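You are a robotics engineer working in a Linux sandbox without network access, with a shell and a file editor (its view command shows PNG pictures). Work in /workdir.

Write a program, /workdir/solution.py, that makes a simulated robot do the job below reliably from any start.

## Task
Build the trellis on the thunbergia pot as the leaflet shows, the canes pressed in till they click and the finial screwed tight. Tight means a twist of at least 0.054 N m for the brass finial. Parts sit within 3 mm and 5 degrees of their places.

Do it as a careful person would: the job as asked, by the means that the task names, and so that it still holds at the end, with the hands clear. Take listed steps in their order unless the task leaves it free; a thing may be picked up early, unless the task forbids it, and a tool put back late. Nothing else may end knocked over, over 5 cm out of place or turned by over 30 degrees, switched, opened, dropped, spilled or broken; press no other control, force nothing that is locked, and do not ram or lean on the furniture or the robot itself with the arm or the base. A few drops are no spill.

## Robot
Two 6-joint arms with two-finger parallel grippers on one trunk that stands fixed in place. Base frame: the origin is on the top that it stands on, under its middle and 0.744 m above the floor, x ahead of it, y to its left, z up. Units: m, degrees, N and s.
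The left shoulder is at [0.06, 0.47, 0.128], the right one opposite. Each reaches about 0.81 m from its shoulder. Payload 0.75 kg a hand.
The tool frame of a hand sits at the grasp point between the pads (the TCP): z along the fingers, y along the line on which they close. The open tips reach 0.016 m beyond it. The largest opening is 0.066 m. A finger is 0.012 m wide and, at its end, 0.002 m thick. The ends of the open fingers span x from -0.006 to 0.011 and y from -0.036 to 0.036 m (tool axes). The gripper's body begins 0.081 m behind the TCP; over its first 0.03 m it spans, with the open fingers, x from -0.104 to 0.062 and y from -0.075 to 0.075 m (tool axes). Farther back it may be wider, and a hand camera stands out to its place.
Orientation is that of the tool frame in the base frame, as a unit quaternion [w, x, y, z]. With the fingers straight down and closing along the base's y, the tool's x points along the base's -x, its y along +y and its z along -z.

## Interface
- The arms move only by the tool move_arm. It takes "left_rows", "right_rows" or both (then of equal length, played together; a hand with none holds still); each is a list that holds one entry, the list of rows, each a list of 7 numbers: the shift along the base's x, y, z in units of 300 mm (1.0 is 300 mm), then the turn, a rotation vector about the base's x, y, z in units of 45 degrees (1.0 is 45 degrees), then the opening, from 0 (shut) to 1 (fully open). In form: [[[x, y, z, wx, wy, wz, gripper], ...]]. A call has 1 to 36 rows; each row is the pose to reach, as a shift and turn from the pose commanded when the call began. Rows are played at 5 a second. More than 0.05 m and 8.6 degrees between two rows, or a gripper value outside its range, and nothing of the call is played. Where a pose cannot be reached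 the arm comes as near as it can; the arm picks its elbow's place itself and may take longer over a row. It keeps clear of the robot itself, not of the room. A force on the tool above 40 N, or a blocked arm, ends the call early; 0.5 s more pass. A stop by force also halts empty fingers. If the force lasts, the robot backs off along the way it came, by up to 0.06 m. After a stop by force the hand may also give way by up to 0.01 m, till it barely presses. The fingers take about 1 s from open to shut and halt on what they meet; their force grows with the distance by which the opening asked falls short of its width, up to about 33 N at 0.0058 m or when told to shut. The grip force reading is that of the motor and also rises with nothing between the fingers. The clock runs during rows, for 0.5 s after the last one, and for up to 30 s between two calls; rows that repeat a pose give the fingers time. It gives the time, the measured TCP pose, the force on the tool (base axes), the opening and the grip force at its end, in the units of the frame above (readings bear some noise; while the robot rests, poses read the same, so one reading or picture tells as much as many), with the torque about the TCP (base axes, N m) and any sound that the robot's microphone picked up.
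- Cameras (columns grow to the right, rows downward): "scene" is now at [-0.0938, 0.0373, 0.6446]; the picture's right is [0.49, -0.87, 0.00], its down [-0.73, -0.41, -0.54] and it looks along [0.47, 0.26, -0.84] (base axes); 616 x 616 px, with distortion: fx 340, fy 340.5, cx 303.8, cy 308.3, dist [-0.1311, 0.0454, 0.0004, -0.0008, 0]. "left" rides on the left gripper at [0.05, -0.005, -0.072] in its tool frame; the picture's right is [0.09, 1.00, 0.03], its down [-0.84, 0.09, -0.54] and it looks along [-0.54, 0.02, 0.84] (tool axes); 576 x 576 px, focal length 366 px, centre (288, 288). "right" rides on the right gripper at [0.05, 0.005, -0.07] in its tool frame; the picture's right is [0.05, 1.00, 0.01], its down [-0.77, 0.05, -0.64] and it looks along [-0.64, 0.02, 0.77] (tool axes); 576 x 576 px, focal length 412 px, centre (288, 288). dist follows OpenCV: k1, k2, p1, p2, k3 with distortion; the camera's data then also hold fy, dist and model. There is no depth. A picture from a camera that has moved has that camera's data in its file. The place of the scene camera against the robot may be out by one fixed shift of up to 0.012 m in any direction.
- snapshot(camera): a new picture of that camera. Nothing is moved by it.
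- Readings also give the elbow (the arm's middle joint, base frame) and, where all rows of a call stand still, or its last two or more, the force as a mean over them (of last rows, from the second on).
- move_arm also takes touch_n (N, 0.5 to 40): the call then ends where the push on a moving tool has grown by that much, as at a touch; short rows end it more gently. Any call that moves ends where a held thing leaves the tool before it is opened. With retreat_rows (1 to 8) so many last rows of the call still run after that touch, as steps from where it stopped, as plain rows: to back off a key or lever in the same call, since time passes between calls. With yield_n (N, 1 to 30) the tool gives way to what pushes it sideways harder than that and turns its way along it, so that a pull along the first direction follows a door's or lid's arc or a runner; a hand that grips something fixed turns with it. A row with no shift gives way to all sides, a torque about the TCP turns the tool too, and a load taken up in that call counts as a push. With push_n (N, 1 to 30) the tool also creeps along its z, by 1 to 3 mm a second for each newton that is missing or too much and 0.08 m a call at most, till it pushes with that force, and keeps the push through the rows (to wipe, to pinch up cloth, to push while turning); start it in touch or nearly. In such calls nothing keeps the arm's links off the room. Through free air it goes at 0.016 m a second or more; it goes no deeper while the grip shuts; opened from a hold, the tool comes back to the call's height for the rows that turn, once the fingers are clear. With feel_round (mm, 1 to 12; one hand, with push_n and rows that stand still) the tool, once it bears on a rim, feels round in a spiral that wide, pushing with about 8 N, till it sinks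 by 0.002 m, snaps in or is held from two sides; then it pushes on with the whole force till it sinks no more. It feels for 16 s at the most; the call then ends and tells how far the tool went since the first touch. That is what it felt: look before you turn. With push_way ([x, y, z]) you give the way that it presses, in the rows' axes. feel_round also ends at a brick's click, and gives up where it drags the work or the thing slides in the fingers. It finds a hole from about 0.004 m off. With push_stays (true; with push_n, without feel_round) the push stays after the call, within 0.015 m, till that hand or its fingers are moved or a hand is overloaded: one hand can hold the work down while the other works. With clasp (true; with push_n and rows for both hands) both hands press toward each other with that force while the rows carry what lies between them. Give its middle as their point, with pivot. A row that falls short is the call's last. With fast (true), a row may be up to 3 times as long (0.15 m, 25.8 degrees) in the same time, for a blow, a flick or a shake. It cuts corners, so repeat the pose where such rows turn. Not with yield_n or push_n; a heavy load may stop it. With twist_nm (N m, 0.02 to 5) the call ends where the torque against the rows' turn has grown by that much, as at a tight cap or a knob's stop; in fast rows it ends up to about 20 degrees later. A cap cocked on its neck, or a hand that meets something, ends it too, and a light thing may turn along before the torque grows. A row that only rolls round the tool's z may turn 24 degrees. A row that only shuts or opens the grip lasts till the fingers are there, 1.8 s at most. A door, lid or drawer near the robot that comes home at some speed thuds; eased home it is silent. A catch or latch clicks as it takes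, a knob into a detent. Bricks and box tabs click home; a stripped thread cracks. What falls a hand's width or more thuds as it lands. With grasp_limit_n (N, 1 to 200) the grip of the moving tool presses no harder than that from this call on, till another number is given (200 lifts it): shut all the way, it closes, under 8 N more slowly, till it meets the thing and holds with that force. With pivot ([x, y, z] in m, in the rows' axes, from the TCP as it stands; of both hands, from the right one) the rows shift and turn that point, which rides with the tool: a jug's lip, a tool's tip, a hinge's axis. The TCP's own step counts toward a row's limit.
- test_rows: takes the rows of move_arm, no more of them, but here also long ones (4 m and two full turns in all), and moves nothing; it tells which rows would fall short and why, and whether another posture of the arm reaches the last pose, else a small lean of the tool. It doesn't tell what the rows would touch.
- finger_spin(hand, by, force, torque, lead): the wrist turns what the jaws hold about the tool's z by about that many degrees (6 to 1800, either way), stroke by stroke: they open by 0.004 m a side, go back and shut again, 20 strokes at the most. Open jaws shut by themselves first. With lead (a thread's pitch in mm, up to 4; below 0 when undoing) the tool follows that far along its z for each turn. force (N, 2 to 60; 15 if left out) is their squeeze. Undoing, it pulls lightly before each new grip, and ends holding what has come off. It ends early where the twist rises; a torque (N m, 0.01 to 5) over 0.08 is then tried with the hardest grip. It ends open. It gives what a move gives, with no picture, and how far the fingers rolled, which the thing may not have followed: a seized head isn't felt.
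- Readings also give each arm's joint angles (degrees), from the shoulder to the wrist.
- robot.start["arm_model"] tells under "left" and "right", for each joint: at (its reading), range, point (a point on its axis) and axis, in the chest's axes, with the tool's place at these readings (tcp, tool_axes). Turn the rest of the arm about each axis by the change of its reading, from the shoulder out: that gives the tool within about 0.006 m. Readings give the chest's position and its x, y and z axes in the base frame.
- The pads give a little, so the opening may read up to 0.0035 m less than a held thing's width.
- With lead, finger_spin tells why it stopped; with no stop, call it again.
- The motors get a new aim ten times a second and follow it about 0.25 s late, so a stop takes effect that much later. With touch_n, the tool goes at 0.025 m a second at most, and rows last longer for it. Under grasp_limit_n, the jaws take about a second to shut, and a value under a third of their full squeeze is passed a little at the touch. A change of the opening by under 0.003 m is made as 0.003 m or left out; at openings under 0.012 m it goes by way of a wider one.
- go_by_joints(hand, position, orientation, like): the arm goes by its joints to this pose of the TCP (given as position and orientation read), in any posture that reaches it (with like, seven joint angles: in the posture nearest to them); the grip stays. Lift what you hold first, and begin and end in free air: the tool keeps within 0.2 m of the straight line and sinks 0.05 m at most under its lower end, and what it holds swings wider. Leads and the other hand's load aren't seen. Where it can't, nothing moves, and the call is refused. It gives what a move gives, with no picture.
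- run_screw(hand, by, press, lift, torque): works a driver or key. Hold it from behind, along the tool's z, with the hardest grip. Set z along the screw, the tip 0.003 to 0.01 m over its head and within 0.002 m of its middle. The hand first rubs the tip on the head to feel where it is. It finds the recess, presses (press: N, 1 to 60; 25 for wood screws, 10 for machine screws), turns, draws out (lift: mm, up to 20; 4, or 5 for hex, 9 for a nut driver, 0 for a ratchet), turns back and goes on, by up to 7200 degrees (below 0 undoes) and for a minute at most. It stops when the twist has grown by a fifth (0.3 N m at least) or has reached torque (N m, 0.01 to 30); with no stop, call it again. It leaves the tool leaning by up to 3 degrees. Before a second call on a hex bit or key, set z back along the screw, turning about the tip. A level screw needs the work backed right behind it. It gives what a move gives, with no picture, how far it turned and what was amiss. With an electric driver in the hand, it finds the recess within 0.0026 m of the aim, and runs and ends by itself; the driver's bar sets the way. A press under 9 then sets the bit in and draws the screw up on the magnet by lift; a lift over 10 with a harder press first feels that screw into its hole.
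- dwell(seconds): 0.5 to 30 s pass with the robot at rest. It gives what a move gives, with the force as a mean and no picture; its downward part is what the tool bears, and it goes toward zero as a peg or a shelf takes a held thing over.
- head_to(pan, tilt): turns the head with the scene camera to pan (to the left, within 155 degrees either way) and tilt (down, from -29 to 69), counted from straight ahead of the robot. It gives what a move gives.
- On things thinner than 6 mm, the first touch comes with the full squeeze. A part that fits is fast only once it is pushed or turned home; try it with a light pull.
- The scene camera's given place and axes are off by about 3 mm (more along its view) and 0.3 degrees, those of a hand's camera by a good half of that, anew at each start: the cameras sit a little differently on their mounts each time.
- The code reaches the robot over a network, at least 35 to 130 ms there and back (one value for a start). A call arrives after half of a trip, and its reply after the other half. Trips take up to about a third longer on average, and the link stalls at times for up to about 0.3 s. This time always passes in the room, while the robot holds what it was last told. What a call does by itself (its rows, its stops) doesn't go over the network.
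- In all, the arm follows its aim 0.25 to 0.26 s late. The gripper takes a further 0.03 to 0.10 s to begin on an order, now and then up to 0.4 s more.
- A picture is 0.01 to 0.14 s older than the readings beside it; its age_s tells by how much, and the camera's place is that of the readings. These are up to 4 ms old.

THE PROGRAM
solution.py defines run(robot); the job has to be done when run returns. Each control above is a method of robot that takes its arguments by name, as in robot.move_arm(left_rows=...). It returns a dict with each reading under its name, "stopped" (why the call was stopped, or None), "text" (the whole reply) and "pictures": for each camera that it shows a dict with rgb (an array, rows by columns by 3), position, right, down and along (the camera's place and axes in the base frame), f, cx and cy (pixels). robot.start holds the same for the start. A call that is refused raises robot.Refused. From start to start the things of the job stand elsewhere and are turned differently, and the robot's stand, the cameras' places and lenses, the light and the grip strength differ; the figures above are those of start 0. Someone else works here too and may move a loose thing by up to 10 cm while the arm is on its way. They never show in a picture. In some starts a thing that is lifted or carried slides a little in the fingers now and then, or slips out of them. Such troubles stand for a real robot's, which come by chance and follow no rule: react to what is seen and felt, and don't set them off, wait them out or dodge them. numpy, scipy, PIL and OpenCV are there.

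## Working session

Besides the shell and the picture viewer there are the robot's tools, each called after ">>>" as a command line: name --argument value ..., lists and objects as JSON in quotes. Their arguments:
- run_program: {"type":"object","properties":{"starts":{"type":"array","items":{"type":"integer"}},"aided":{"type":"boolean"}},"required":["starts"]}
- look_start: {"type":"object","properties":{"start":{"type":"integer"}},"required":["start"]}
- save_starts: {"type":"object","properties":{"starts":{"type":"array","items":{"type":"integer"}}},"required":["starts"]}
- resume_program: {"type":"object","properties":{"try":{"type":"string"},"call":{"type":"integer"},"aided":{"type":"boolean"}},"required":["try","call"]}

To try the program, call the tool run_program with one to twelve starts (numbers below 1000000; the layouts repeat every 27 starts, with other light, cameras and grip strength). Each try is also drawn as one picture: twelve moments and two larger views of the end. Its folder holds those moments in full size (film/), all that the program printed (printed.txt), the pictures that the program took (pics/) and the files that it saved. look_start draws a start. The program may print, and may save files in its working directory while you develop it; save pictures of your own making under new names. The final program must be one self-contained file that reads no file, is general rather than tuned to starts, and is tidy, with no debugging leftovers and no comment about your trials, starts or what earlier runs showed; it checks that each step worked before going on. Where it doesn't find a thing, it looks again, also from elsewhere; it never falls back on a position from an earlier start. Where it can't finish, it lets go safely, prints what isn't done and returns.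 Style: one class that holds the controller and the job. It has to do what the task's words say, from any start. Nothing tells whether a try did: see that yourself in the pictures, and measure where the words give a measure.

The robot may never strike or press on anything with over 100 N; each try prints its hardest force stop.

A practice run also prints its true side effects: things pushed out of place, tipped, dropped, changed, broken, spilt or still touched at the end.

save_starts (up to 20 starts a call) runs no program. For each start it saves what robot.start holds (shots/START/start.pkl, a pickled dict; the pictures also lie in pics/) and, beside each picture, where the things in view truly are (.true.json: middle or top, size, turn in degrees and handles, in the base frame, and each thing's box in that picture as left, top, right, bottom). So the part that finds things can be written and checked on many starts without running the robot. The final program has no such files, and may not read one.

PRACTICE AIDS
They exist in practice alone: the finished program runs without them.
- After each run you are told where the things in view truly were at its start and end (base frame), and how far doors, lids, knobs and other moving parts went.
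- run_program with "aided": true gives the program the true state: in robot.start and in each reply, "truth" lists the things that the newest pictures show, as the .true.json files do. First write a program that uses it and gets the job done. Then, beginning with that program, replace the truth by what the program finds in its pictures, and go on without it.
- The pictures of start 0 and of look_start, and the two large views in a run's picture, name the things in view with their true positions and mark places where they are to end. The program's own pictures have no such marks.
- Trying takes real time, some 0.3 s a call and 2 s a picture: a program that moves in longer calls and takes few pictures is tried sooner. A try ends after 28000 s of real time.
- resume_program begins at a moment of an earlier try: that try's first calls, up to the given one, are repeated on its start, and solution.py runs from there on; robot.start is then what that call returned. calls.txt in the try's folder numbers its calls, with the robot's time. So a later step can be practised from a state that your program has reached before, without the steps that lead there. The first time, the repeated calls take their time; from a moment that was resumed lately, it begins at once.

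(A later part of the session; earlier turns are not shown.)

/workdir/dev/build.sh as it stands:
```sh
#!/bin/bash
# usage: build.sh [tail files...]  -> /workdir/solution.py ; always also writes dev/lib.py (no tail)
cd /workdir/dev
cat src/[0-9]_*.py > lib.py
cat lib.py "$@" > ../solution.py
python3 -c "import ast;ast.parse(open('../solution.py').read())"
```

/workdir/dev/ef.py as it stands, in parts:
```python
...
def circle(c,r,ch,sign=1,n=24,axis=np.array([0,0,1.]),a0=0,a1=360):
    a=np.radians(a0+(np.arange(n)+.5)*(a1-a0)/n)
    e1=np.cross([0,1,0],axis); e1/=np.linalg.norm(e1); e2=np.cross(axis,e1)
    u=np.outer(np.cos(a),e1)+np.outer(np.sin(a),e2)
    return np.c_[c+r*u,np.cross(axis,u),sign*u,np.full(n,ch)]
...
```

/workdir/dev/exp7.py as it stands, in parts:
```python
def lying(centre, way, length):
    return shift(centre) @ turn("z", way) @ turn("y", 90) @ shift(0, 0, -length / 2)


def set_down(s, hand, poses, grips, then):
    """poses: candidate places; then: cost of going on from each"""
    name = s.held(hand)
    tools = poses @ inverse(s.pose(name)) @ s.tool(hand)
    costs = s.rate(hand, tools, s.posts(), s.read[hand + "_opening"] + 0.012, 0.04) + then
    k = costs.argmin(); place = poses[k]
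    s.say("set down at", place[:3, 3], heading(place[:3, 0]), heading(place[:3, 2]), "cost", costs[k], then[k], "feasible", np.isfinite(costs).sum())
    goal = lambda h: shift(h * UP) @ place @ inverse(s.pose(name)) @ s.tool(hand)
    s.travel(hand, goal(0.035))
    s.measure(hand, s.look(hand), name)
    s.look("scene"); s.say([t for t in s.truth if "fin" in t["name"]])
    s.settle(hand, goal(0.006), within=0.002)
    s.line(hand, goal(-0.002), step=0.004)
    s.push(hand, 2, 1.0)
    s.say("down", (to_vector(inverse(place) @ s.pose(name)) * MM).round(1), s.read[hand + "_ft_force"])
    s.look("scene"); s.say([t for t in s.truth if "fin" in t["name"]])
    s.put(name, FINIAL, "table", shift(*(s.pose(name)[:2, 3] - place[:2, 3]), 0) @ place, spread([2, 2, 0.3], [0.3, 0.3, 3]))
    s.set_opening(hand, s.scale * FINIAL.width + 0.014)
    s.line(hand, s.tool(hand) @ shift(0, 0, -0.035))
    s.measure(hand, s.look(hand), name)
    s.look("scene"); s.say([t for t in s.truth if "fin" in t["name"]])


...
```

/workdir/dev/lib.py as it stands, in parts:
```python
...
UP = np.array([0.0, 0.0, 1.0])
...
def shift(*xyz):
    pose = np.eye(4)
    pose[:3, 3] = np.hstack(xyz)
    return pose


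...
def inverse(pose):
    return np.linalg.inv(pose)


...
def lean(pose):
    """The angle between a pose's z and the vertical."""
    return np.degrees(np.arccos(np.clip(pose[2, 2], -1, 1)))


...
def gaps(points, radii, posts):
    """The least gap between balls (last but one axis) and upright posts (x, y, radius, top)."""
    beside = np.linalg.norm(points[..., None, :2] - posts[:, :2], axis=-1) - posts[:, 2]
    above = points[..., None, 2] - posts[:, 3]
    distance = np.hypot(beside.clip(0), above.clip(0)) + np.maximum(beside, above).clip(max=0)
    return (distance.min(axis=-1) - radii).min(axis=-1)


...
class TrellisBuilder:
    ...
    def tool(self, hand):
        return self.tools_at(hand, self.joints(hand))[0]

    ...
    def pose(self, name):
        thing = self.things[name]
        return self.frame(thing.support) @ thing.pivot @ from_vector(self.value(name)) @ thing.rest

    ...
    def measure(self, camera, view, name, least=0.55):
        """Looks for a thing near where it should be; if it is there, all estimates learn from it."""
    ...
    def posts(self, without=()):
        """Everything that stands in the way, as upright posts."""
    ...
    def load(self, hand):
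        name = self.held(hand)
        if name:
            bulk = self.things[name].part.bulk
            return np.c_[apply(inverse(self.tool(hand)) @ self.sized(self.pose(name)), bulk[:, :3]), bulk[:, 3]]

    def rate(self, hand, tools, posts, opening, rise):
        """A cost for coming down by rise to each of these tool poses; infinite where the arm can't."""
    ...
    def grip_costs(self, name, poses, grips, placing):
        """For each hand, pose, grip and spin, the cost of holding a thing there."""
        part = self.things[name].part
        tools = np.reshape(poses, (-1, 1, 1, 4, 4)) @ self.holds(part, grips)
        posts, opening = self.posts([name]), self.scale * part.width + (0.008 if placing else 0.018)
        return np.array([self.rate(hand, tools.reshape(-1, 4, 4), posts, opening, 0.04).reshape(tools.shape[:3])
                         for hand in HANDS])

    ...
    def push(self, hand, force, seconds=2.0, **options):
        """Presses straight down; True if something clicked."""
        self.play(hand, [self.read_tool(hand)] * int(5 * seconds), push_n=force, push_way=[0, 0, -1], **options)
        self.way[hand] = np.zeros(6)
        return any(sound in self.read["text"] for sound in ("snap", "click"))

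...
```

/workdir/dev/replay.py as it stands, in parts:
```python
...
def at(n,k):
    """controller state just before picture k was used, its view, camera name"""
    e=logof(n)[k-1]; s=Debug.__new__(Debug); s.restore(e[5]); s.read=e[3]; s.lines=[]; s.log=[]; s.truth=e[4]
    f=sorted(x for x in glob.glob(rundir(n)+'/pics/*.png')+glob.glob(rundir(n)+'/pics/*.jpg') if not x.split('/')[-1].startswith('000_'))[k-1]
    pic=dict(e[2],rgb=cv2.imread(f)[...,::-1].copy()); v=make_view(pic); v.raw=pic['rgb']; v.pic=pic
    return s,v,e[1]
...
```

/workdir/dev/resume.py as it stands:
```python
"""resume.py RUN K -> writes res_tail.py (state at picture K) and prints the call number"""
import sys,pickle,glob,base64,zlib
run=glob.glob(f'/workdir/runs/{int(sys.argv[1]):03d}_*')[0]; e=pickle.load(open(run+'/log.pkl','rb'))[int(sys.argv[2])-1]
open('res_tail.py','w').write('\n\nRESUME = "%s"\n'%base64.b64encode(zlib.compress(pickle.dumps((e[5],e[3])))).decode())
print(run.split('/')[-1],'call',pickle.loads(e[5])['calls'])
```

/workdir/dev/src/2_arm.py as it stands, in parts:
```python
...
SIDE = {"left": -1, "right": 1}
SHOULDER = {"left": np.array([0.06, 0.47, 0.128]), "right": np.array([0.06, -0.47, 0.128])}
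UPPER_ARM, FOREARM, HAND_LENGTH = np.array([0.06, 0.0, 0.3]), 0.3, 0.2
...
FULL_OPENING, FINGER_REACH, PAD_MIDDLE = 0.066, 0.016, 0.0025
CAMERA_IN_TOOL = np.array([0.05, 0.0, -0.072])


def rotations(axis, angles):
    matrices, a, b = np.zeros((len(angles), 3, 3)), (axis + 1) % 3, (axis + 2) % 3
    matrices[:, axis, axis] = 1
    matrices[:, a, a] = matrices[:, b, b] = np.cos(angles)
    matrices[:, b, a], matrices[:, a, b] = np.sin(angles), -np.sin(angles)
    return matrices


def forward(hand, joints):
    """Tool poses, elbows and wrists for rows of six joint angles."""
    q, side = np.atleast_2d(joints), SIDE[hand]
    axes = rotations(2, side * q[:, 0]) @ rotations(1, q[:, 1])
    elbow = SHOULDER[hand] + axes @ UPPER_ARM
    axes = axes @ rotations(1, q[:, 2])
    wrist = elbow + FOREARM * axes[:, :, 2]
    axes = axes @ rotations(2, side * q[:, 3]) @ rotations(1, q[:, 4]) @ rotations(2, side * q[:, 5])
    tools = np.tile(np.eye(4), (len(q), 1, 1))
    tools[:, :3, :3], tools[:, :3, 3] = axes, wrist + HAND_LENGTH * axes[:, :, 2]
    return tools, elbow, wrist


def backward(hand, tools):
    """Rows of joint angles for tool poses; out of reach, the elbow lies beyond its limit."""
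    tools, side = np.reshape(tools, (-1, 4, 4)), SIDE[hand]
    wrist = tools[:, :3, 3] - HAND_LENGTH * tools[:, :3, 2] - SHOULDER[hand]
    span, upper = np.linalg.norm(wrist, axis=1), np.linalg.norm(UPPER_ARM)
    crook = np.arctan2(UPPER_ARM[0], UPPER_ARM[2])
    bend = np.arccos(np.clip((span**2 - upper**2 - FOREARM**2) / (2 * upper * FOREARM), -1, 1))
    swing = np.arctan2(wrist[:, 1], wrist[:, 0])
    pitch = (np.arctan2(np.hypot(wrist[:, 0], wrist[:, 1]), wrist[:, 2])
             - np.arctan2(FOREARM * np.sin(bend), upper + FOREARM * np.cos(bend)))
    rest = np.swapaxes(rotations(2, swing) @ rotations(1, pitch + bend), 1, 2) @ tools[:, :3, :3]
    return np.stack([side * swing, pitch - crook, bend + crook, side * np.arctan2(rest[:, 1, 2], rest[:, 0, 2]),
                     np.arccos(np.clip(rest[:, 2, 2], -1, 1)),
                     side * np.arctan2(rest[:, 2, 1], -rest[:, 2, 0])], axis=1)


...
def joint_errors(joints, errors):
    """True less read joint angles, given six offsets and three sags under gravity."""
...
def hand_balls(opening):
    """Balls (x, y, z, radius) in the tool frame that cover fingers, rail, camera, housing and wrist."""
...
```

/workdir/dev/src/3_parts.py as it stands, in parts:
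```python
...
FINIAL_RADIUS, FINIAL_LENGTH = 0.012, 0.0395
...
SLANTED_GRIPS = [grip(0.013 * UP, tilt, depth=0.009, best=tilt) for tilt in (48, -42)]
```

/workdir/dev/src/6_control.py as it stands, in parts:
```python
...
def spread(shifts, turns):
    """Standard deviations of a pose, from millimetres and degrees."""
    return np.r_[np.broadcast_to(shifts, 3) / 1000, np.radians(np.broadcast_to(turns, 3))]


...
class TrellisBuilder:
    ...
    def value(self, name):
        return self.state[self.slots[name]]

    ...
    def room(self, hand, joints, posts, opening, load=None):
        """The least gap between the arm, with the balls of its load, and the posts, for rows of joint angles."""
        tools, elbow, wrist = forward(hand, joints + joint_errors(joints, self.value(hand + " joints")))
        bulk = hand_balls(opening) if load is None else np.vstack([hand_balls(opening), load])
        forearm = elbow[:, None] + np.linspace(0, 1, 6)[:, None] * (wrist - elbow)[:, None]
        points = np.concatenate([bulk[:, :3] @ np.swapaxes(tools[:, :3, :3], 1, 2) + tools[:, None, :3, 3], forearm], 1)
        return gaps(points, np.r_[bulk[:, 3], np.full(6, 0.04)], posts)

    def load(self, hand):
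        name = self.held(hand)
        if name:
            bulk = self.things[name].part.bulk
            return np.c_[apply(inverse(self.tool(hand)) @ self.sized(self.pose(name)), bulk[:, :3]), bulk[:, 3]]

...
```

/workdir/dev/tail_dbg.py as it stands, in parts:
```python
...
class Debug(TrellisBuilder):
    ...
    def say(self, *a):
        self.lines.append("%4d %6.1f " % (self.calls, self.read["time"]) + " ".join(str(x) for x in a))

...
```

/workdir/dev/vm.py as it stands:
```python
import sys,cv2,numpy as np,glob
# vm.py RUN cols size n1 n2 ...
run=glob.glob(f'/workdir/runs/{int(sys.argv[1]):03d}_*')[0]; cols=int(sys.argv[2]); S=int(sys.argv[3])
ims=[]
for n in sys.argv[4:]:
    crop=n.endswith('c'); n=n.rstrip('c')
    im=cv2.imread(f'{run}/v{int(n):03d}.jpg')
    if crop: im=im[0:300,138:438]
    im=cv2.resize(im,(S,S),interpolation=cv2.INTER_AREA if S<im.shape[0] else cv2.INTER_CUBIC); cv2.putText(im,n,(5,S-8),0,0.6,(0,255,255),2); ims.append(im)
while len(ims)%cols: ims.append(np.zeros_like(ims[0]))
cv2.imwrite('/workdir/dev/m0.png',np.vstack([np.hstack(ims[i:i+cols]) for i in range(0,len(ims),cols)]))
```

>>> resume_program --try "013_start0" --call 305 --aided true

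```text
start 0: the program ran to its end; ended at 569 s after 30 calls; force stops 0; side effects: tr crown is still touched; picture: runs/018_start0/film.png
truly, at the start (base frame, m): thunbergia pot middle [0.242, 0.285, 0.088], turned -156.0 degrees; trellis hoop middle [0.448, 0.457, 0.012], turned -132.0 degrees; trellis crown middle [0.608, 0.329, 0.028], turned 143.0 degrees; trellis cane middle [0.125, 0.148, 0.045], turned 84.0 degrees; trellis cane middle [0.16, 0.1, 0.045], turned -147.0 degrees; trellis cane middle [0.194, 0.052, 0.045], turned 93.0 degrees; trellis cane middle [0.229, 0.005, 0.045], turned 106.0 degrees; trellis cane middle [0.078, 0.113, 0.045], turned -50.0 degrees; trellis cane middle [0.112, 0.065, 0.045], turned -164.0 degrees; trellis cane middle [0.147, 0.018, 0.045], turned 132.0 degrees; trellis cane middle [0.181, -0.03, 0.045], turned 164.0 degrees; brass finial middle [0.075, 0.318, 0.008], turned 59.0 degrees; cane block middle [0.153, 0.059, 0.007], turned -144.0 degrees
truly, at the end (base frame, m): thunbergia pot middle [0.245, 0.285, 0.088], turned -155.0 degrees; trellis hoop middle [0.245, 0.285, 0.157], turned -155.0 degrees; trellis crown middle [0.239, 0.283, 0.273], turned 115.0 degrees; trellis cane middle [0.308, 0.262, 0.2], turned -148.0 degrees; trellis cane middle [0.268, 0.348, 0.2], turned -9.0 degrees; trellis cane middle [0.222, 0.223, 0.2], turned -126.0 degrees; trellis cane middle [0.182, 0.308, 0.11], turned -69.0 degrees; brass finial middle [0.123, -0.071, 0.008], turned 90.0 degrees; cane block middle [0.153, 0.058, 0.007], turned -144.0 degrees
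Traceback (most recent call last):
  File "solution.py", line 1086, in run
    experiment(b) if "experiment" in globals() else b.build()
    ~~~~~~~~~~^^^
  File "solution.py", line 1150, in experiment
    set_down(s, plan.hand, poses, None, then)
    ~~~~~~~~^^^^^^^^^^^^^^^^^^^^^^^^^^^^^^^^^
  File "solution.py", line 1103, in set_down
    tools = poses @ inverse(s.pose(name)) @ s.tool(hand)
                            ~~~~~~^^^^^^
  File "solution.py", line 552, in pose
    thing = self.things[name]
            ~~~~~~~~~~~^^^^^^
KeyError: None
```

```bash
cd /workdir/dev && cut -c1-330 ../runs/018*/trace.txt
```

```text
 306  517.2 [[0.27, 0.0], [0.97, 20.0], [1.0, 40.0], [1.0, 60.0], [0.82, 80.0], [0.28, 100.0], [0.39, 120.0], [0.34, 140.0], [0.28, 160.0], [0.5, 180.0], [0.53, 200.0], [0.71, 220.0], [0.67, 240.0], [0.61, 260.0], [0.42, 280.0], [0.28, 300.0], [0.29, 320.0], [0.36, 340.0]]
 306  517.2   v001 scene finial ok share 1.00 n 34 surprise 1.0 moved [ 0.1  1.2  0.3 11.7 -0.   0. ] | est-truth [ 2.4 -1.6  0.7] lean 90.0/90
 306  517.2 slanted left inf 0
 306  517.2 level left 3.0789788042584143 0 0.75
 309  525.0   v002 left finial ok share 0.89 n 88 surprise 1.4 moved [-0.3  1.   0.1  0.7  0.5 -0. ] | est-truth [ 2.  -1.   0.7] lean 90.4/90
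 310  526.7   settle True moves 1 miss [-0.1  0.6  1.3] rot [-0.3 -0.   0.1]
 312  528.5   v003 left finial ok share 0.90 n 120 surprise 0.5 moved [-0.4  0.1 -0.2 -0.1  0.1 -0. ] | est-truth [ 1.9 -1.   0.9] lean 90.5/90
 314  531.6   settle True moves 2 miss [ 0.2 -1.3  0.1] [-0.3  0.6  0.3] rot [-0.1 -0.1 -0.2]
 317  534.9   v004 left finial ok share 0.93 n 84 surprise 0.8 moved [-0.8  0.1 -0.3  0.3  1.4 -0.1] | est-truth [ 2.  -1.1  1.6] lean 91.9/90
 317  534.9 take True 0.022
 317  534.9 set down at [ 0.1  -0.08  0.01] 0.0 0.0 cost 3.644464508948718 2.152623282527314 feasible 1
 321  551.4   v005 left finial ok share 0.93 n 85 surprise 1.4 moved [ 0.   0.   0.1 -0.3 -0.   0. ] | est-truth [ 0.7 -1.5  4.5] lean 90.7/89
 322  551.4 [{'name': 'brass finial', 'centre': [0.12, -0.076, 0.031], 'size': [0.024, 0.024, 0.039], 'yaw': 118.0, 'tilt': 89, 'foot_top_z': [0.019, 0.044]}]
 325  556.2   settle True moves 3 miss [-2.1  0.8 -2. ] [-1.9  0.6 -2.1] [-1.  -0.1 -2.1] rot [-0.1 -0.  -0.1]
 327  559.5   call move_arm {'push_n': 2, 'push_way': [0, 0, -1]} stopped: None |  F [0.5, -0.2, 0.7] op 0.022
 327  559.5 down [-3.5  0.2  3.3 -0.4 -0.  -0.2] [0.5, -0.2, 0.7]
 328  559.5 [{'name': 'brass finial', 'centre': [0.123, -0.078, 0.008], 'size': [0.024, 0.024, 0.039], 'yaw': 91.0, 'tilt': 90, 'foot_top_z': [-0.005, 0.021]}]
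 331  562.8   v008 left finial ok share 0.91 n 95 surprise 14.9 moved [-1.8  6.6  1.6 -0.6  0.   0. ] | est-truth [ 1.  -2.8  1.1] lean 90.0/90
 332  562.8 [{'name': 'brass finial', 'centre': [0.123, -0.071, 0.008], 'size': [0.024, 0.024, 0.039], 'yaw': 90.0, 'tilt': 90, 'foot_top_z': [-0.008, 0.024]}]
 332  562.8 slanted left 1.9037005944332492 0
 333  567.5   call move_arm {} stopped: None | the left upper arm leant on something, up to 25 N F [-1.2, 2.1, 2.3] op 0.0422
 334  567.5   v010 left finial ok share 0.87 n 59 surprise 1.3 moved [-0.4  1.5 -0.9  1.2 -0.   0.1] | est-truth [ 0.2 -1.9  1.1] lean 90.0/90
 335  569.0   call move_arm {} stopped: stopped in row 4 (left hand): the arm was blocked (upper arm on something outside); the commanded pose is now the measured one | the left upper arm leant on something, up to 47 N / hardest press of base, trunk or arm so far: 47 N / stops so far: 1 / stopped in row 4 (left hand): the arm wa
 335  569.0   settle False moves 1 miss [-1.3 -4.  35.9] rot [-2.2 -0.5  1.9]
 335  569.0 take False 0.0422
 335  569.0 Traceback (most recent call last):
  File "solution.py", line 1086, in run
    experiment(b) if "experiment" in globals() else b.build()
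    ~~~~~~~~~~^^^
  File "solution.py", line 1150, in experiment
    set_down(s, plan.hand, poses, None, then)
    ~~~~~~~~^^^^^^^^^^^^^^^^^^^^^^^^^^^^^^^^^
  File "solution.py", line 1103, in set_down
    tools = poses @ inverse(s.pose(name)) @ s.tool(hand)
                            ~~~~~~^^^^^^
  File "solution.py", line 552, in pose
    thing = self.things[name]
            ~~~~~~~~~~~^^^^^^
KeyError: None

 335  569.0 scale 0.9841 table -2.8
 335  569.0 left joints [-0.23  0.12  0.47  1.58 -1.14  0.57 -0.06 -1.52 -0.36] camera [-0.5   0.7  -0.09 -0.11  0.01  0.11] slack [0.15 0.66 0.48 0.09 0.19 0.15]
 335  569.0 right joints [0. 0. 0. 0. 0. 0. 0. 0. 0.] camera [0. 0. 0. 0. 0. 0.] slack [0.15 0.9  0.45 0.1  0.2  0.15]
```

```bash
cd /workdir/dev && cat > t20.py <<'E'
from replay import *
exec(open('exp7.py').read())
s,v,c=at(18,4)
s.measure(c,v,'finial')
grid = np.array([[x, y, s.table] for x in np.arange(0.12, 0.42, 0.04) for y in np.arange(-0.32, 0.33, 0.04)])
g=gaps(grid[:, None], 0.0, s.posts(["finial"])[1:]); print(len(grid),(g>0.05).sum())
for r in (0.25,0.3,0.35,0.4,0.45,0.5,0.55,0.6):
    p=np.array([0.06+r,-0.47,s.table])
    poses=np.array([lying(p + s.scale * FINIAL_RADIUS * UP, w, s.scale * FINIAL_LENGTH) for w in range(0,181,30)])
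    c=s.grip_costs("finial", poses, SLANTED_GRIPS, False)[1].min(axis=2)
    up=s.grip_costs("finial", shift(p), SLANTED_GRIPS, True)[1].min(axis=2)
    print(r,c.T.round(1).tolist(),up.round(1))
hand='left'
poses = np.array([lying(p + s.scale * FINIAL_RADIUS * UP, w, s.scale * FINIAL_LENGTH) for p in grid[g>0.05] for w in range(0, 360, 45)])
tools = poses @ inverse(s.pose('finial')) @ s.tool(hand)
print(lean(tools[0]),lean(s.tool(hand)),tools[0].round(3))
print(np.isfinite(s.rate(hand, tools, s.posts(), 0.034, 0.04)).sum(),len(tools))
E
python3 t20.py
```

```text
136 77
0.25 [[1.3, 1.3, 1.3, 1.3, 1.5, inf, inf], [inf, 2.9, 1.5, 1.1, 1.1, 1.7, inf]] [[0.9 1.1]]
0.3 [[1.4, 1.3, 1.3, 1.3, 1.5, 2.2, inf], [inf, 2.6, 1.2, 1.0, 1.0, 1.7, inf]] [[0.8 1.1]]
0.35 [[1.5, 1.4, 1.3, 1.3, 1.4, 2.4, inf], [inf, 2.1, 1.0, 0.9, 1.0, 1.8, inf]] [[0.8 1.1]]
0.4 [[1.8, 1.5, 1.3, 1.3, 1.4, 2.6, inf], [inf, 1.7, 0.9, 0.9, 0.9, 1.8, inf]] [[0.7 1.1]]
0.45 [[inf, 2.3, 1.4, 1.3, 1.4, 2.7, inf], [inf, inf, 1.0, 0.9, 0.9, 1.8, inf]] [[0.7 1.1]]
0.5 [[inf, inf, 2.0, 1.4, 1.4, 2.6, inf], [inf, inf, 2.0, 1.0, 0.9, 1.9, inf]] [[0.8 1.1]]
0.55 [[inf, inf, inf, 1.7, 1.4, 2.4, inf], [inf, inf, inf, 1.4, 1.0, 1.9, inf]] [[0.8 1.2]]
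0.6 [[inf, inf, inf, inf, 1.5, 2.1, inf], [inf, inf, inf, 3.4, 1.1, 1.8, inf]] [[0.9 1.3]]
164.0035045106553 165.51952083669553 [[-0.96  0.01  0.28  0.12]
 [ 0.01  1.   -0.01 -0.28]
 [-0.28 -0.   -0.96  0.02]
 [ 0.    0.    0.    1.  ]]
56 616
```

```bash
cd /workdir/dev && cat > t21.py <<'E'
import json,numpy as np,cv2,glob
import matplotlib
E
python3 t21.py 2>&1 | tail -1; cat > t21.py <<'E'
import json,numpy as np,cv2,glob,pickle
ims=[]
for s in range(27):
    T=json.load(open(f'/workdir/shots/{s}/pics/000_scene.true.json'))['things']
    for c in ('left','right'):
        T+=[t for t in json.load(open(f'/workdir/shots/{s}/pics/000_{c}.true.json'))['things'] if t['name'] not in [u['name'] for u in T]]
    S=280; im=np.full((364,300,3),255,np.uint8)
    P=lambda p:(int(60+p[0]*S*.9),int(182-p[1]*S*.9))
    for y in (.47,-.47): cv2.circle(im,P((.06,y)),int(.118*S*.9),(90,90,90),-1)
    cv2.circle(im,P((0,0)),int(.05*S*.9),(90,90,90),-1)
    txt=''
    for t in T:
        n=t['name']; c=t['centre']
        if n in('cane block','leaflet'):
            b=cv2.boxPoints(((c[0]*1e3,c[1]*1e3),(t['size'][0]*1e3,t['size'][1]*1e3),t['yaw']))/1e3
            cv2.polylines(im,[np.int32([P(p) for p in b])],True,(0,140,200) if n!='leaflet' else (200,0,0),2)
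            if n=='leaflet': txt=str((t['centre'],t['size'],t['yaw'],t['tilt']))
        else:
            col={'pot':(0,80,220),'hoop':(0,0,0),'crown':(160,0,160),'cane':(0,160,0),'finial':(0,200,255)}[n.split()[-1]]
            cv2.circle(im,P(c),int(max(t['size'][0]/2,.01)*S*.9),col,2)
    print(s,txt)
    cv2.putText(im,str(s),(250,25),0,.7,(0,0,255),2); cv2.rectangle(im,(0,0),(299,363),(200,200,200)); ims.append(im)
ims.append(ims[0]*0)
cv2.imwrite('m0.png',np.vstack([np.hstack(ims[i:i+7]) for i in range(0,28,7)]))
E
python3 t21.py
```

```text
ModuleNotFoundError: No module named 'matplotlib'
0 
1 
2 
3 
4 ([0.697, 0.093, 0.139], [0.444, 0.204, 0.28], -131.0, 0)
5 ([0.615, 0.365, 0.114], [0.39, 0.179, 0.246], -92.0, 0)
6 
7 
8 
9 ([0.638, 0.401, 0.126], [0.42, 0.193, 0.265], -91.0, 0)
10 
11 
12 ([0.7, 0.22, 0.13], [0.441, 0.202, 0.278], -96.0, 0)
13 
14 ([0.665, 0.347, 0.119], [0.4, 0.183, 0.253], -81.0, 0)
15 ([0.544, 0.412, 0.128], [0.413, 0.19, 0.261], -90.0, 0)
16 
17 
18 
19 
20 
21 
22 
23 
24 
25 
26 
```

View /workdir/dev/m0.png

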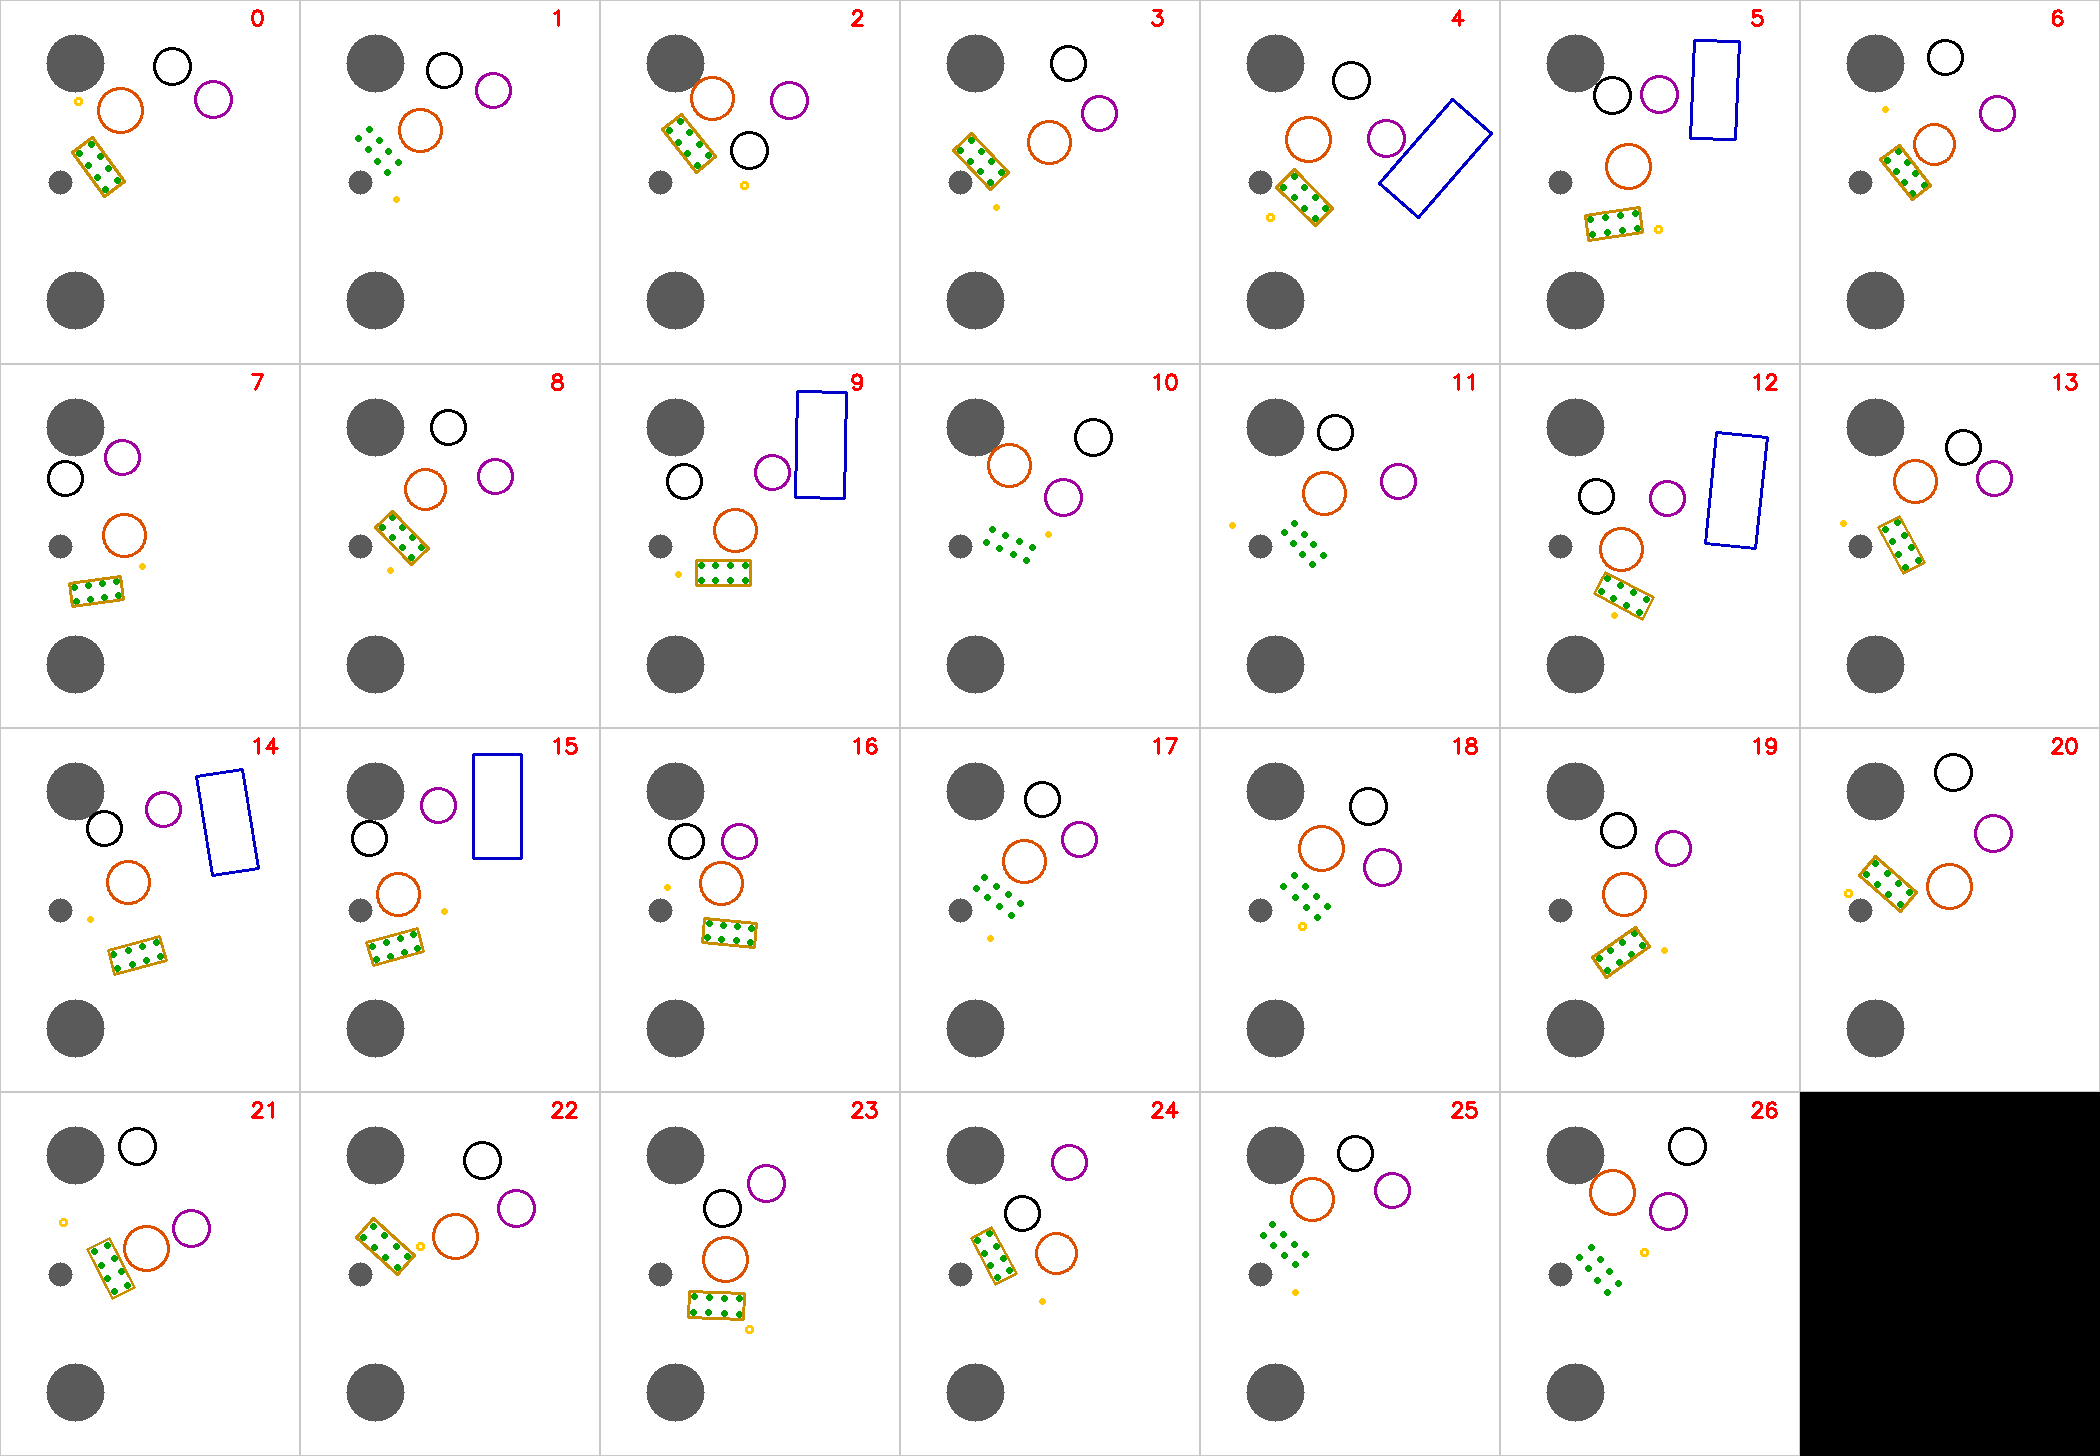

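```bash
cd /workdir/dev
python3 - <<'E'
import cv2,numpy as np,pickle
ims=[]
for s in (4,9,15,12,3,7,20,22,17):
    im=pickle.load(open(f'/workdir/shots/{s}/start.pkl','rb'))['pictures']['scene']['rgb'][:400,16:616].copy()
    cv2.putText(im,str(s),(10,390),0,1,(255,255,0),2); ims.append(cv2.resize(im,(540,360),interpolation=cv2.INTER_AREA))
cv2.imwrite('m0.png',np.vstack([np.hstack(ims[i:i+3]) for i in (0,3,6)])[...,::-1])
E
```

```text
(no output)
```

View /workdir/dev/m0.png

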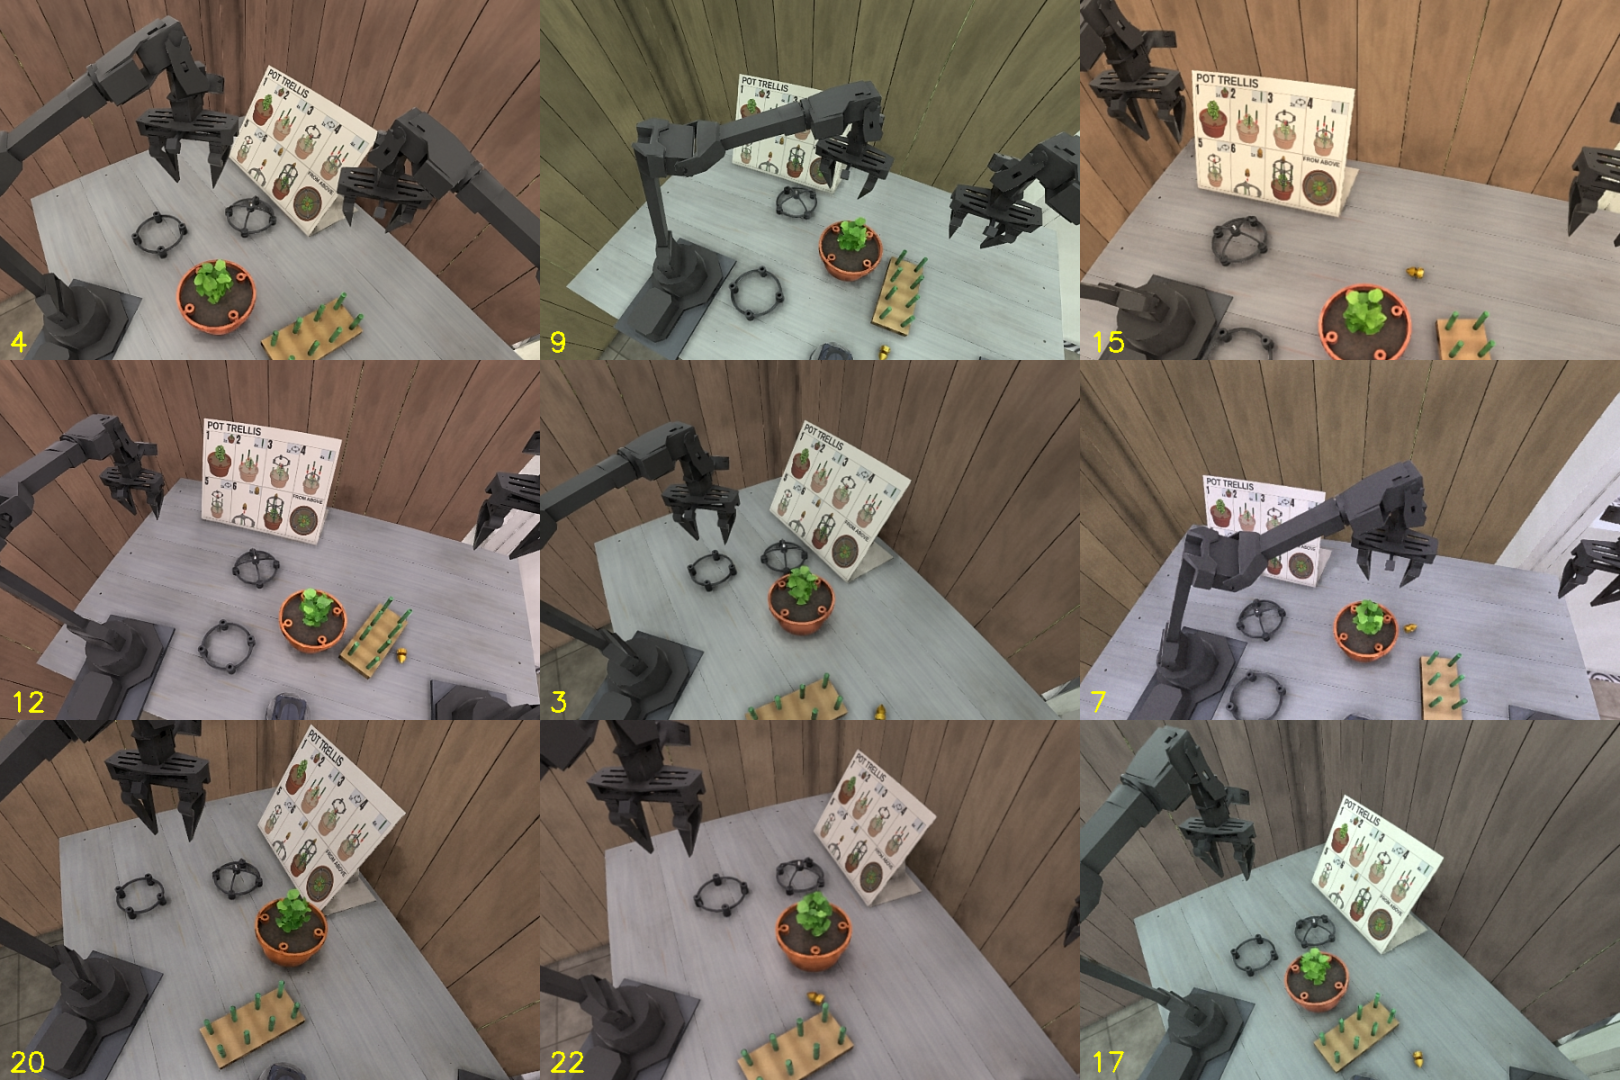

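```bash
cd /workdir/dev && python3 - <<'E'
p='src/2_arm.py'; s=open(p).read()
a=s.index("def forward"); b=s.index("def backward")
s=s[:a]+'''def forward(hand, joints):
    """Tool poses, and points along upper arm and forearm, for rows of six joint angles."""
    q, side = np.atleast_2d(joints), SIDE[hand]
    upper = rotations(2, side * q[:, 0]) @ rotations(1, q[:, 1])
    lower = upper @ rotations(1, q[:, 2])
    limbs = ([SHOULDER[hand] + length * upper[:, :, 2] for length in np.linspace(0.15, UPPER_ARM[2], 4)]
             + [SHOULDER[hand] + upper @ UPPER_ARM + length * lower[:, :, 2] for length in np.linspace(0, FOREARM, 7)])
    axes = lower @ rotations(2, side * q[:, 3]) @ rotations(1, q[:, 4]) @ rotations(2, side * q[:, 5])
    tools = np.tile(np.eye(4), (len(q), 1, 1))
    tools[:, :3, :3], tools[:, :3, 3] = axes, limbs[-1] + HAND_LENGTH * axes[:, :, 2]
    return tools, np.stack(limbs, axis=1)


'''+s[b:]
s=s.replace("CAMERA_IN_TOOL = np.array([0.05, 0.0, -0.072])","CAMERA_IN_TOOL = np.array([0.05, 0.0, -0.072])\nLIMB_RADII = [0.04] * 3 + [0.05] * 3 + [0.042] * 5")
open(p,'w').write(s)
p='src/6_control.py'; s=open(p).read()
a=s.index("        tools, elbow, wrist = forward(hand, joints + joint"); b=s.index("    def load(")
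s=s[:a]+'''        tools, limbs = forward(hand, joints + joint_errors(joints, self.value(hand + " joints")))
        bulk = hand_balls(opening) if load is None else np.vstack([hand_balls(opening), load])
        points = bulk[:, :3] @ np.swapaxes(tools[:, :3, :3], 1, 2) + tools[:, None, :3, 3]
        return gaps(np.hstack([points, limbs]), np.r_[bulk[:, 3], LIMB_RADII], posts)

'''+s[b:]
open(p,'w').write(s)
p='exp7.py'; s=open(p).read()
s=s.replace("for x in np.arange(0.12, 0.42, 0.04) for y in np.arange(-0.32, 0.33, 0.04)])","for x in np.arange(0.28, 0.53, 0.04) for y in np.arange(0.3, 0.53, 0.04)])")
s=s.replace("spread([2, 2, 0.3], [0.3, 0.3, 3]))","spread([4, 4, 0.3], [0.3, 0.3, 3]))").replace("s.push(hand, 2, 1.0)","s.push(hand, 4, 1.4)")
s=s.replace('''s.say([t for t in s.truth if "fin" in t["name"]])''','''s.say([(t["centre"], t["yaw"], t["tilt"]) for t in s.truth if "fin" in t["name"]])''')
open(p,'w').write(s)
E
./build.sh tail_dbg.py res_tail.py exp7.py
```

```text
(no output)
```

>>> resume_program --try "013_start0" --call 305 --aided true

```text
start 0: the program ran to its end; ended at 635 s after 74 calls; force stops 0; side effects: tr finial is still touched; picture: runs/019_start0/film.png
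truly, at the start (base frame, m): thunbergia pot middle [0.242, 0.285, 0.088], turned -156.0 degrees; trellis hoop middle [0.448, 0.457, 0.012], turned -132.0 degrees; trellis crown middle [0.608, 0.329, 0.028], turned 143.0 degrees; trellis cane middle [0.125, 0.148, 0.045], turned 84.0 degrees; trellis cane middle [0.16, 0.1, 0.045], turned -147.0 degrees; trellis cane middle [0.194, 0.052, 0.045], turned 93.0 degrees; trellis cane middle [0.229, 0.005, 0.045], turned 106.0 degrees; trellis cane middle [0.078, 0.113, 0.045], turned -50.0 degrees; trellis cane middle [0.112, 0.065, 0.045], turned -164.0 degrees; trellis cane middle [0.147, 0.018, 0.045], turned 132.0 degrees; trellis cane middle [0.181, -0.03, 0.045], turned 164.0 degrees; brass finial middle [0.075, 0.318, 0.008], turned 59.0 degrees; cane block middle [0.153, 0.059, 0.007], turned -144.0 degrees
truly, at the end (base frame, m): thunbergia pot middle [0.242, 0.285, 0.088], turned -156.0 degrees; trellis hoop middle [0.242, 0.285, 0.157], turned -156.0 degrees; trellis crown middle [0.242, 0.285, 0.263], turned 114.0 degrees; trellis cane middle [0.18, 0.309, 0.2], turned 93.0 degrees; trellis cane middle [0.304, 0.261, 0.2], turned -149.0 degrees; trellis cane middle [0.266, 0.347, 0.11], turned 163.0 degrees; trellis cane middle [0.219, 0.223, 0.11], turned -7.0 degrees; trellis cane middle [0.265, 0.347, 0.2], turned -9.0 degrees; trellis cane middle [0.218, 0.223, 0.2], turned -126.0 degrees; trellis cane middle [0.18, 0.308, 0.11], turned -70.0 degrees; trellis cane middle [0.304, 0.261, 0.11], turned -169.0 degrees; brass finial middle [0.244, 0.285, 0.315], turned -69.0 degrees; cane block middle [0.153, 0.058, 0.007], turned -144.0 degrees
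```

```bash
cd /workdir/dev && cut -c1-230 ../runs/019*/trace.txt | tail -n +9
```

```text
 317  534.9   v004 left finial ok share 0.92 n 84 surprise 2.2 moved [-0.6 -0.1  0.1  0.8  0.8 -0.2] | est-truth [ 2.4 -1.   1.9] lean 91.8/90
 317  534.9 take True 0.022
 317  534.9 set down at [0.48 0.36 0.01] 89.99999999999999 89.99999999999999 cost 2.3807955863963244 0.8777787347470031 feasible 145
 321  551.2   v005 left finial ok share 1.00 n 90 surprise 2.0 moved [ 0.4  0.1 -0.3 -0.1  0.3 -0. ] | est-truth [ 3.  -3.   0.6] lean 90.4/89
 322  551.2 [([0.475, 0.384, 0.036], -143.0, 89)]
 323  553.3   settle True moves 1 miss [-0.9 -0.4  0.6] rot [-0.2  0.2  0.4]
 325  557.0   call move_arm {'push_n': 4, 'push_way': [0, 0, -1]} stopped: None |  F [1.0, -0.3, 5.7] op 0.022
 325  557.0 down [ 0.7  0.8 -1.3  0.1 -0.3 -0.3] [1.0, -0.3, 5.7]
 326  557.0 [([0.477, 0.382, 0.008], -170.0, 89)]
 329  560.7   v008 left finial ok share 0.94 n 102 surprise 2.0 moved [ 0.3  3.1  0.4 -0.3  0.4 -0. ] | est-truth [ 3.2 -2.8  0.6] lean 90.3/90
 330  560.7 [([0.473, 0.382, 0.008], -180.0, 90)]
 330  560.7 slanted left 0.9529698903621943 180
 333  570.5   v010 left finial ok share 0.72 n 83 surprise 1.3 moved [ 0.4  0.9  1.  -0.  -0.2  0. ] | est-truth [ 2.4 -2.   0.7] lean 90.1/90
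 334  572.3   settle True moves 1 miss [-0.5 -0.3 -0.4] rot [0.2 0.2 0.2]
 336  573.9   v011 left finial ok share 0.76 n 107 surprise 5.0 moved [ 1.2  0.4  0.1 -0.1 -0.2 -0. ] | est-truth [ 2.4 -2.1  0.6] lean 90.0/90
 337  575.6   settle True moves 1 miss [ 0.5  0.6 -0.8] rot [0.1 0.  0.2]
 340  578.9   v012 left finial ok share 0.99 n 79 surprise 1.1 moved [ 0.2 -0.2  0.9 -0.4  0.1  0.1] | est-truth [ 3.1 -0.8  0.4] lean 90.3/90
 340  578.9 take True 0.0224
 340  578.9 set down at [ 0.48  0.46 -0.  ] 89.99999999999999 0.0 cost 2.9593003165739153 1.6904002274201635 feasible 237
 343  585.6   v013 left finial ok share 0.88 n 73 surprise 2.6 moved [ 0.4 -0.1  0.2 -0.2 -0.7  0. ] | est-truth [ 3.  -2.5  1.5] lean 1.3/2
 344  585.6 [([0.477, 0.464, 0.053], -112.0, 2)]
 347  590.8   settle True moves 3 miss [-3.7  1.6 -0.8] [ 2.7 -0.1  1.8] [ 0.8 -0.2  0.5] rot [-0.1 -0.1 -0.1]
 349  594.6   call move_arm {'push_n': 4, 'push_way': [0, 0, -1]} stopped: None |  F [1.9, -1.4, 4.8] op 0.0224
 349  594.6 down [-0.7 -0.2  0.8 -0.5 -0.1  0.1] [1.9, -1.4, 4.8]
 350  594.6 [([0.477, 0.462, 0.016], -110.0, 1)]
 353  598.8   v016 left finial ok share 0.68 n 80 surprise 0.5 moved [-0.5  0.5  0.4  0.   0.  -1. ] | est-truth [ 2.8 -3.2  0.5] lean 0.1/0
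 354  598.8 [([0.477, 0.462, 0.016], -110.0, 0)]
 354  598.8 top left 3.0029348338156723 150 0.2
 356  603.8   v018 left finial ok share 0.65 n 61 surprise 0.3 moved [ 0.8  0.   0.2 -0.1 -0.   0.4] | est-truth [ 2.8 -2.5  0.5] lean 0.0/0
 357  605.8   settle True moves 1 miss [ 0.7 -0.6 -0.5] rot [-0.5  0.   0.2]
 359  607.4   v019 left finial ok share 0.81 n 104 surprise 2.3 moved [ 0.1 -0.1 -0.6  0.1  0.3  0.2] | est-truth [ 2.8 -2.3  0.3] lean 0.2/0
 364  614.9   settle True moves 5 miss [ 1.6 -1.3 -0.7] [ 0.   1.3 -1.3] [-0.9 -1.2 -1.7] [ 0.6 -1.1 -0.1] [-1.2  0.5 -0.2] rot [-0.  -0.2 -0. ]
 367  618.3   v020 left finial ok share 0.89 n 65 surprise 1.0 moved [-0.4  0.2 -0.8 -0.1 -0.5 -0. ] | est-truth [ 3.1 -2.5  0.3] lean 0.1/0
 367  618.3 take True 0.022
 370  625.3   v021 left finial ok share 0.97 n 68 surprise 1.0 moved [-0.2  0.   0.2  0.3  0.5 -0. ] | est-truth [ 3.6 -0.9  0.4] lean 1.4/2
 370  625.3   v021 left crown ok share 0.93 n 486 surprise 0.5 moved [ 0.1  0.2 -0.4  0.1  0.   0. ] | est-truth [ 3.4 -1.2 -0. ] lean 0.1/0
 371  627.3   settle True moves 1 miss [0.1 0.4 0.5] rot [-0.   0.2  0.2]
 372  627.3   v022 left finial ok share 0.90 n 66 surprise 0.5 moved [ 0.1 -0.  -0.  -0.2 -0.2  0.1] | est-truth [ 3.6 -0.8  0.6] lean 0.4/1
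 372  627.3   v022 left crown ok share 0.93 n 458 surprise 0.7 moved [0.2 0.1 0.2 0.  0.  0. ] | est-truth [ 3.3 -1.2  0. ] lean 0.1/0
 377  634.9   settle True moves 5 miss [-1.1 -0.  -0.6] [ 1.3 -0.6 -2.1] [-1.1  0.2  0.5] [-0.5 -0.   1.7] [ 1.9 -0.2 -1.1] rot [ 0.4 -0.1  0.1]
 379  634.9 [{'name': 'trellis crown', 'centre': [0.242, 0.285, 0.263], 'size': [0.143, 0.143, 0.064], 'yaw': 114.0, 'tilt': 0, 'foot_top_z': [0.231, 0.295]}, {'name': 'brass finial', 'centre': [0.244, 0.285, 0.315], 'size': [0.02
 379  634.9 scale 0.9841 table -2.8
 379  634.9 left joints [-0.33  0.12  0.33  1.59 -1.08  0.55 -0.22 -0.98 -0.12] camera [-0.5   0.69 -0.03 -0.12  0.02  0.1 ] slack [0.11 0.67 0.36 0.09 0.09 0.11]
 379  634.9 right joints [0. 0. 0. 0. 0. 0. 0. 0. 0.] camera [0. 0. 0. 0. 0. 0.] slack [0.15 0.9  0.45 0.1  0.2  0.15]
```

```bash
cd /workdir/dev && python3 vm.py 19 4 400 10 11 13 16 18 19 22 23; python3 resume.py 19 24
```

```text
019_start0 call 379
```

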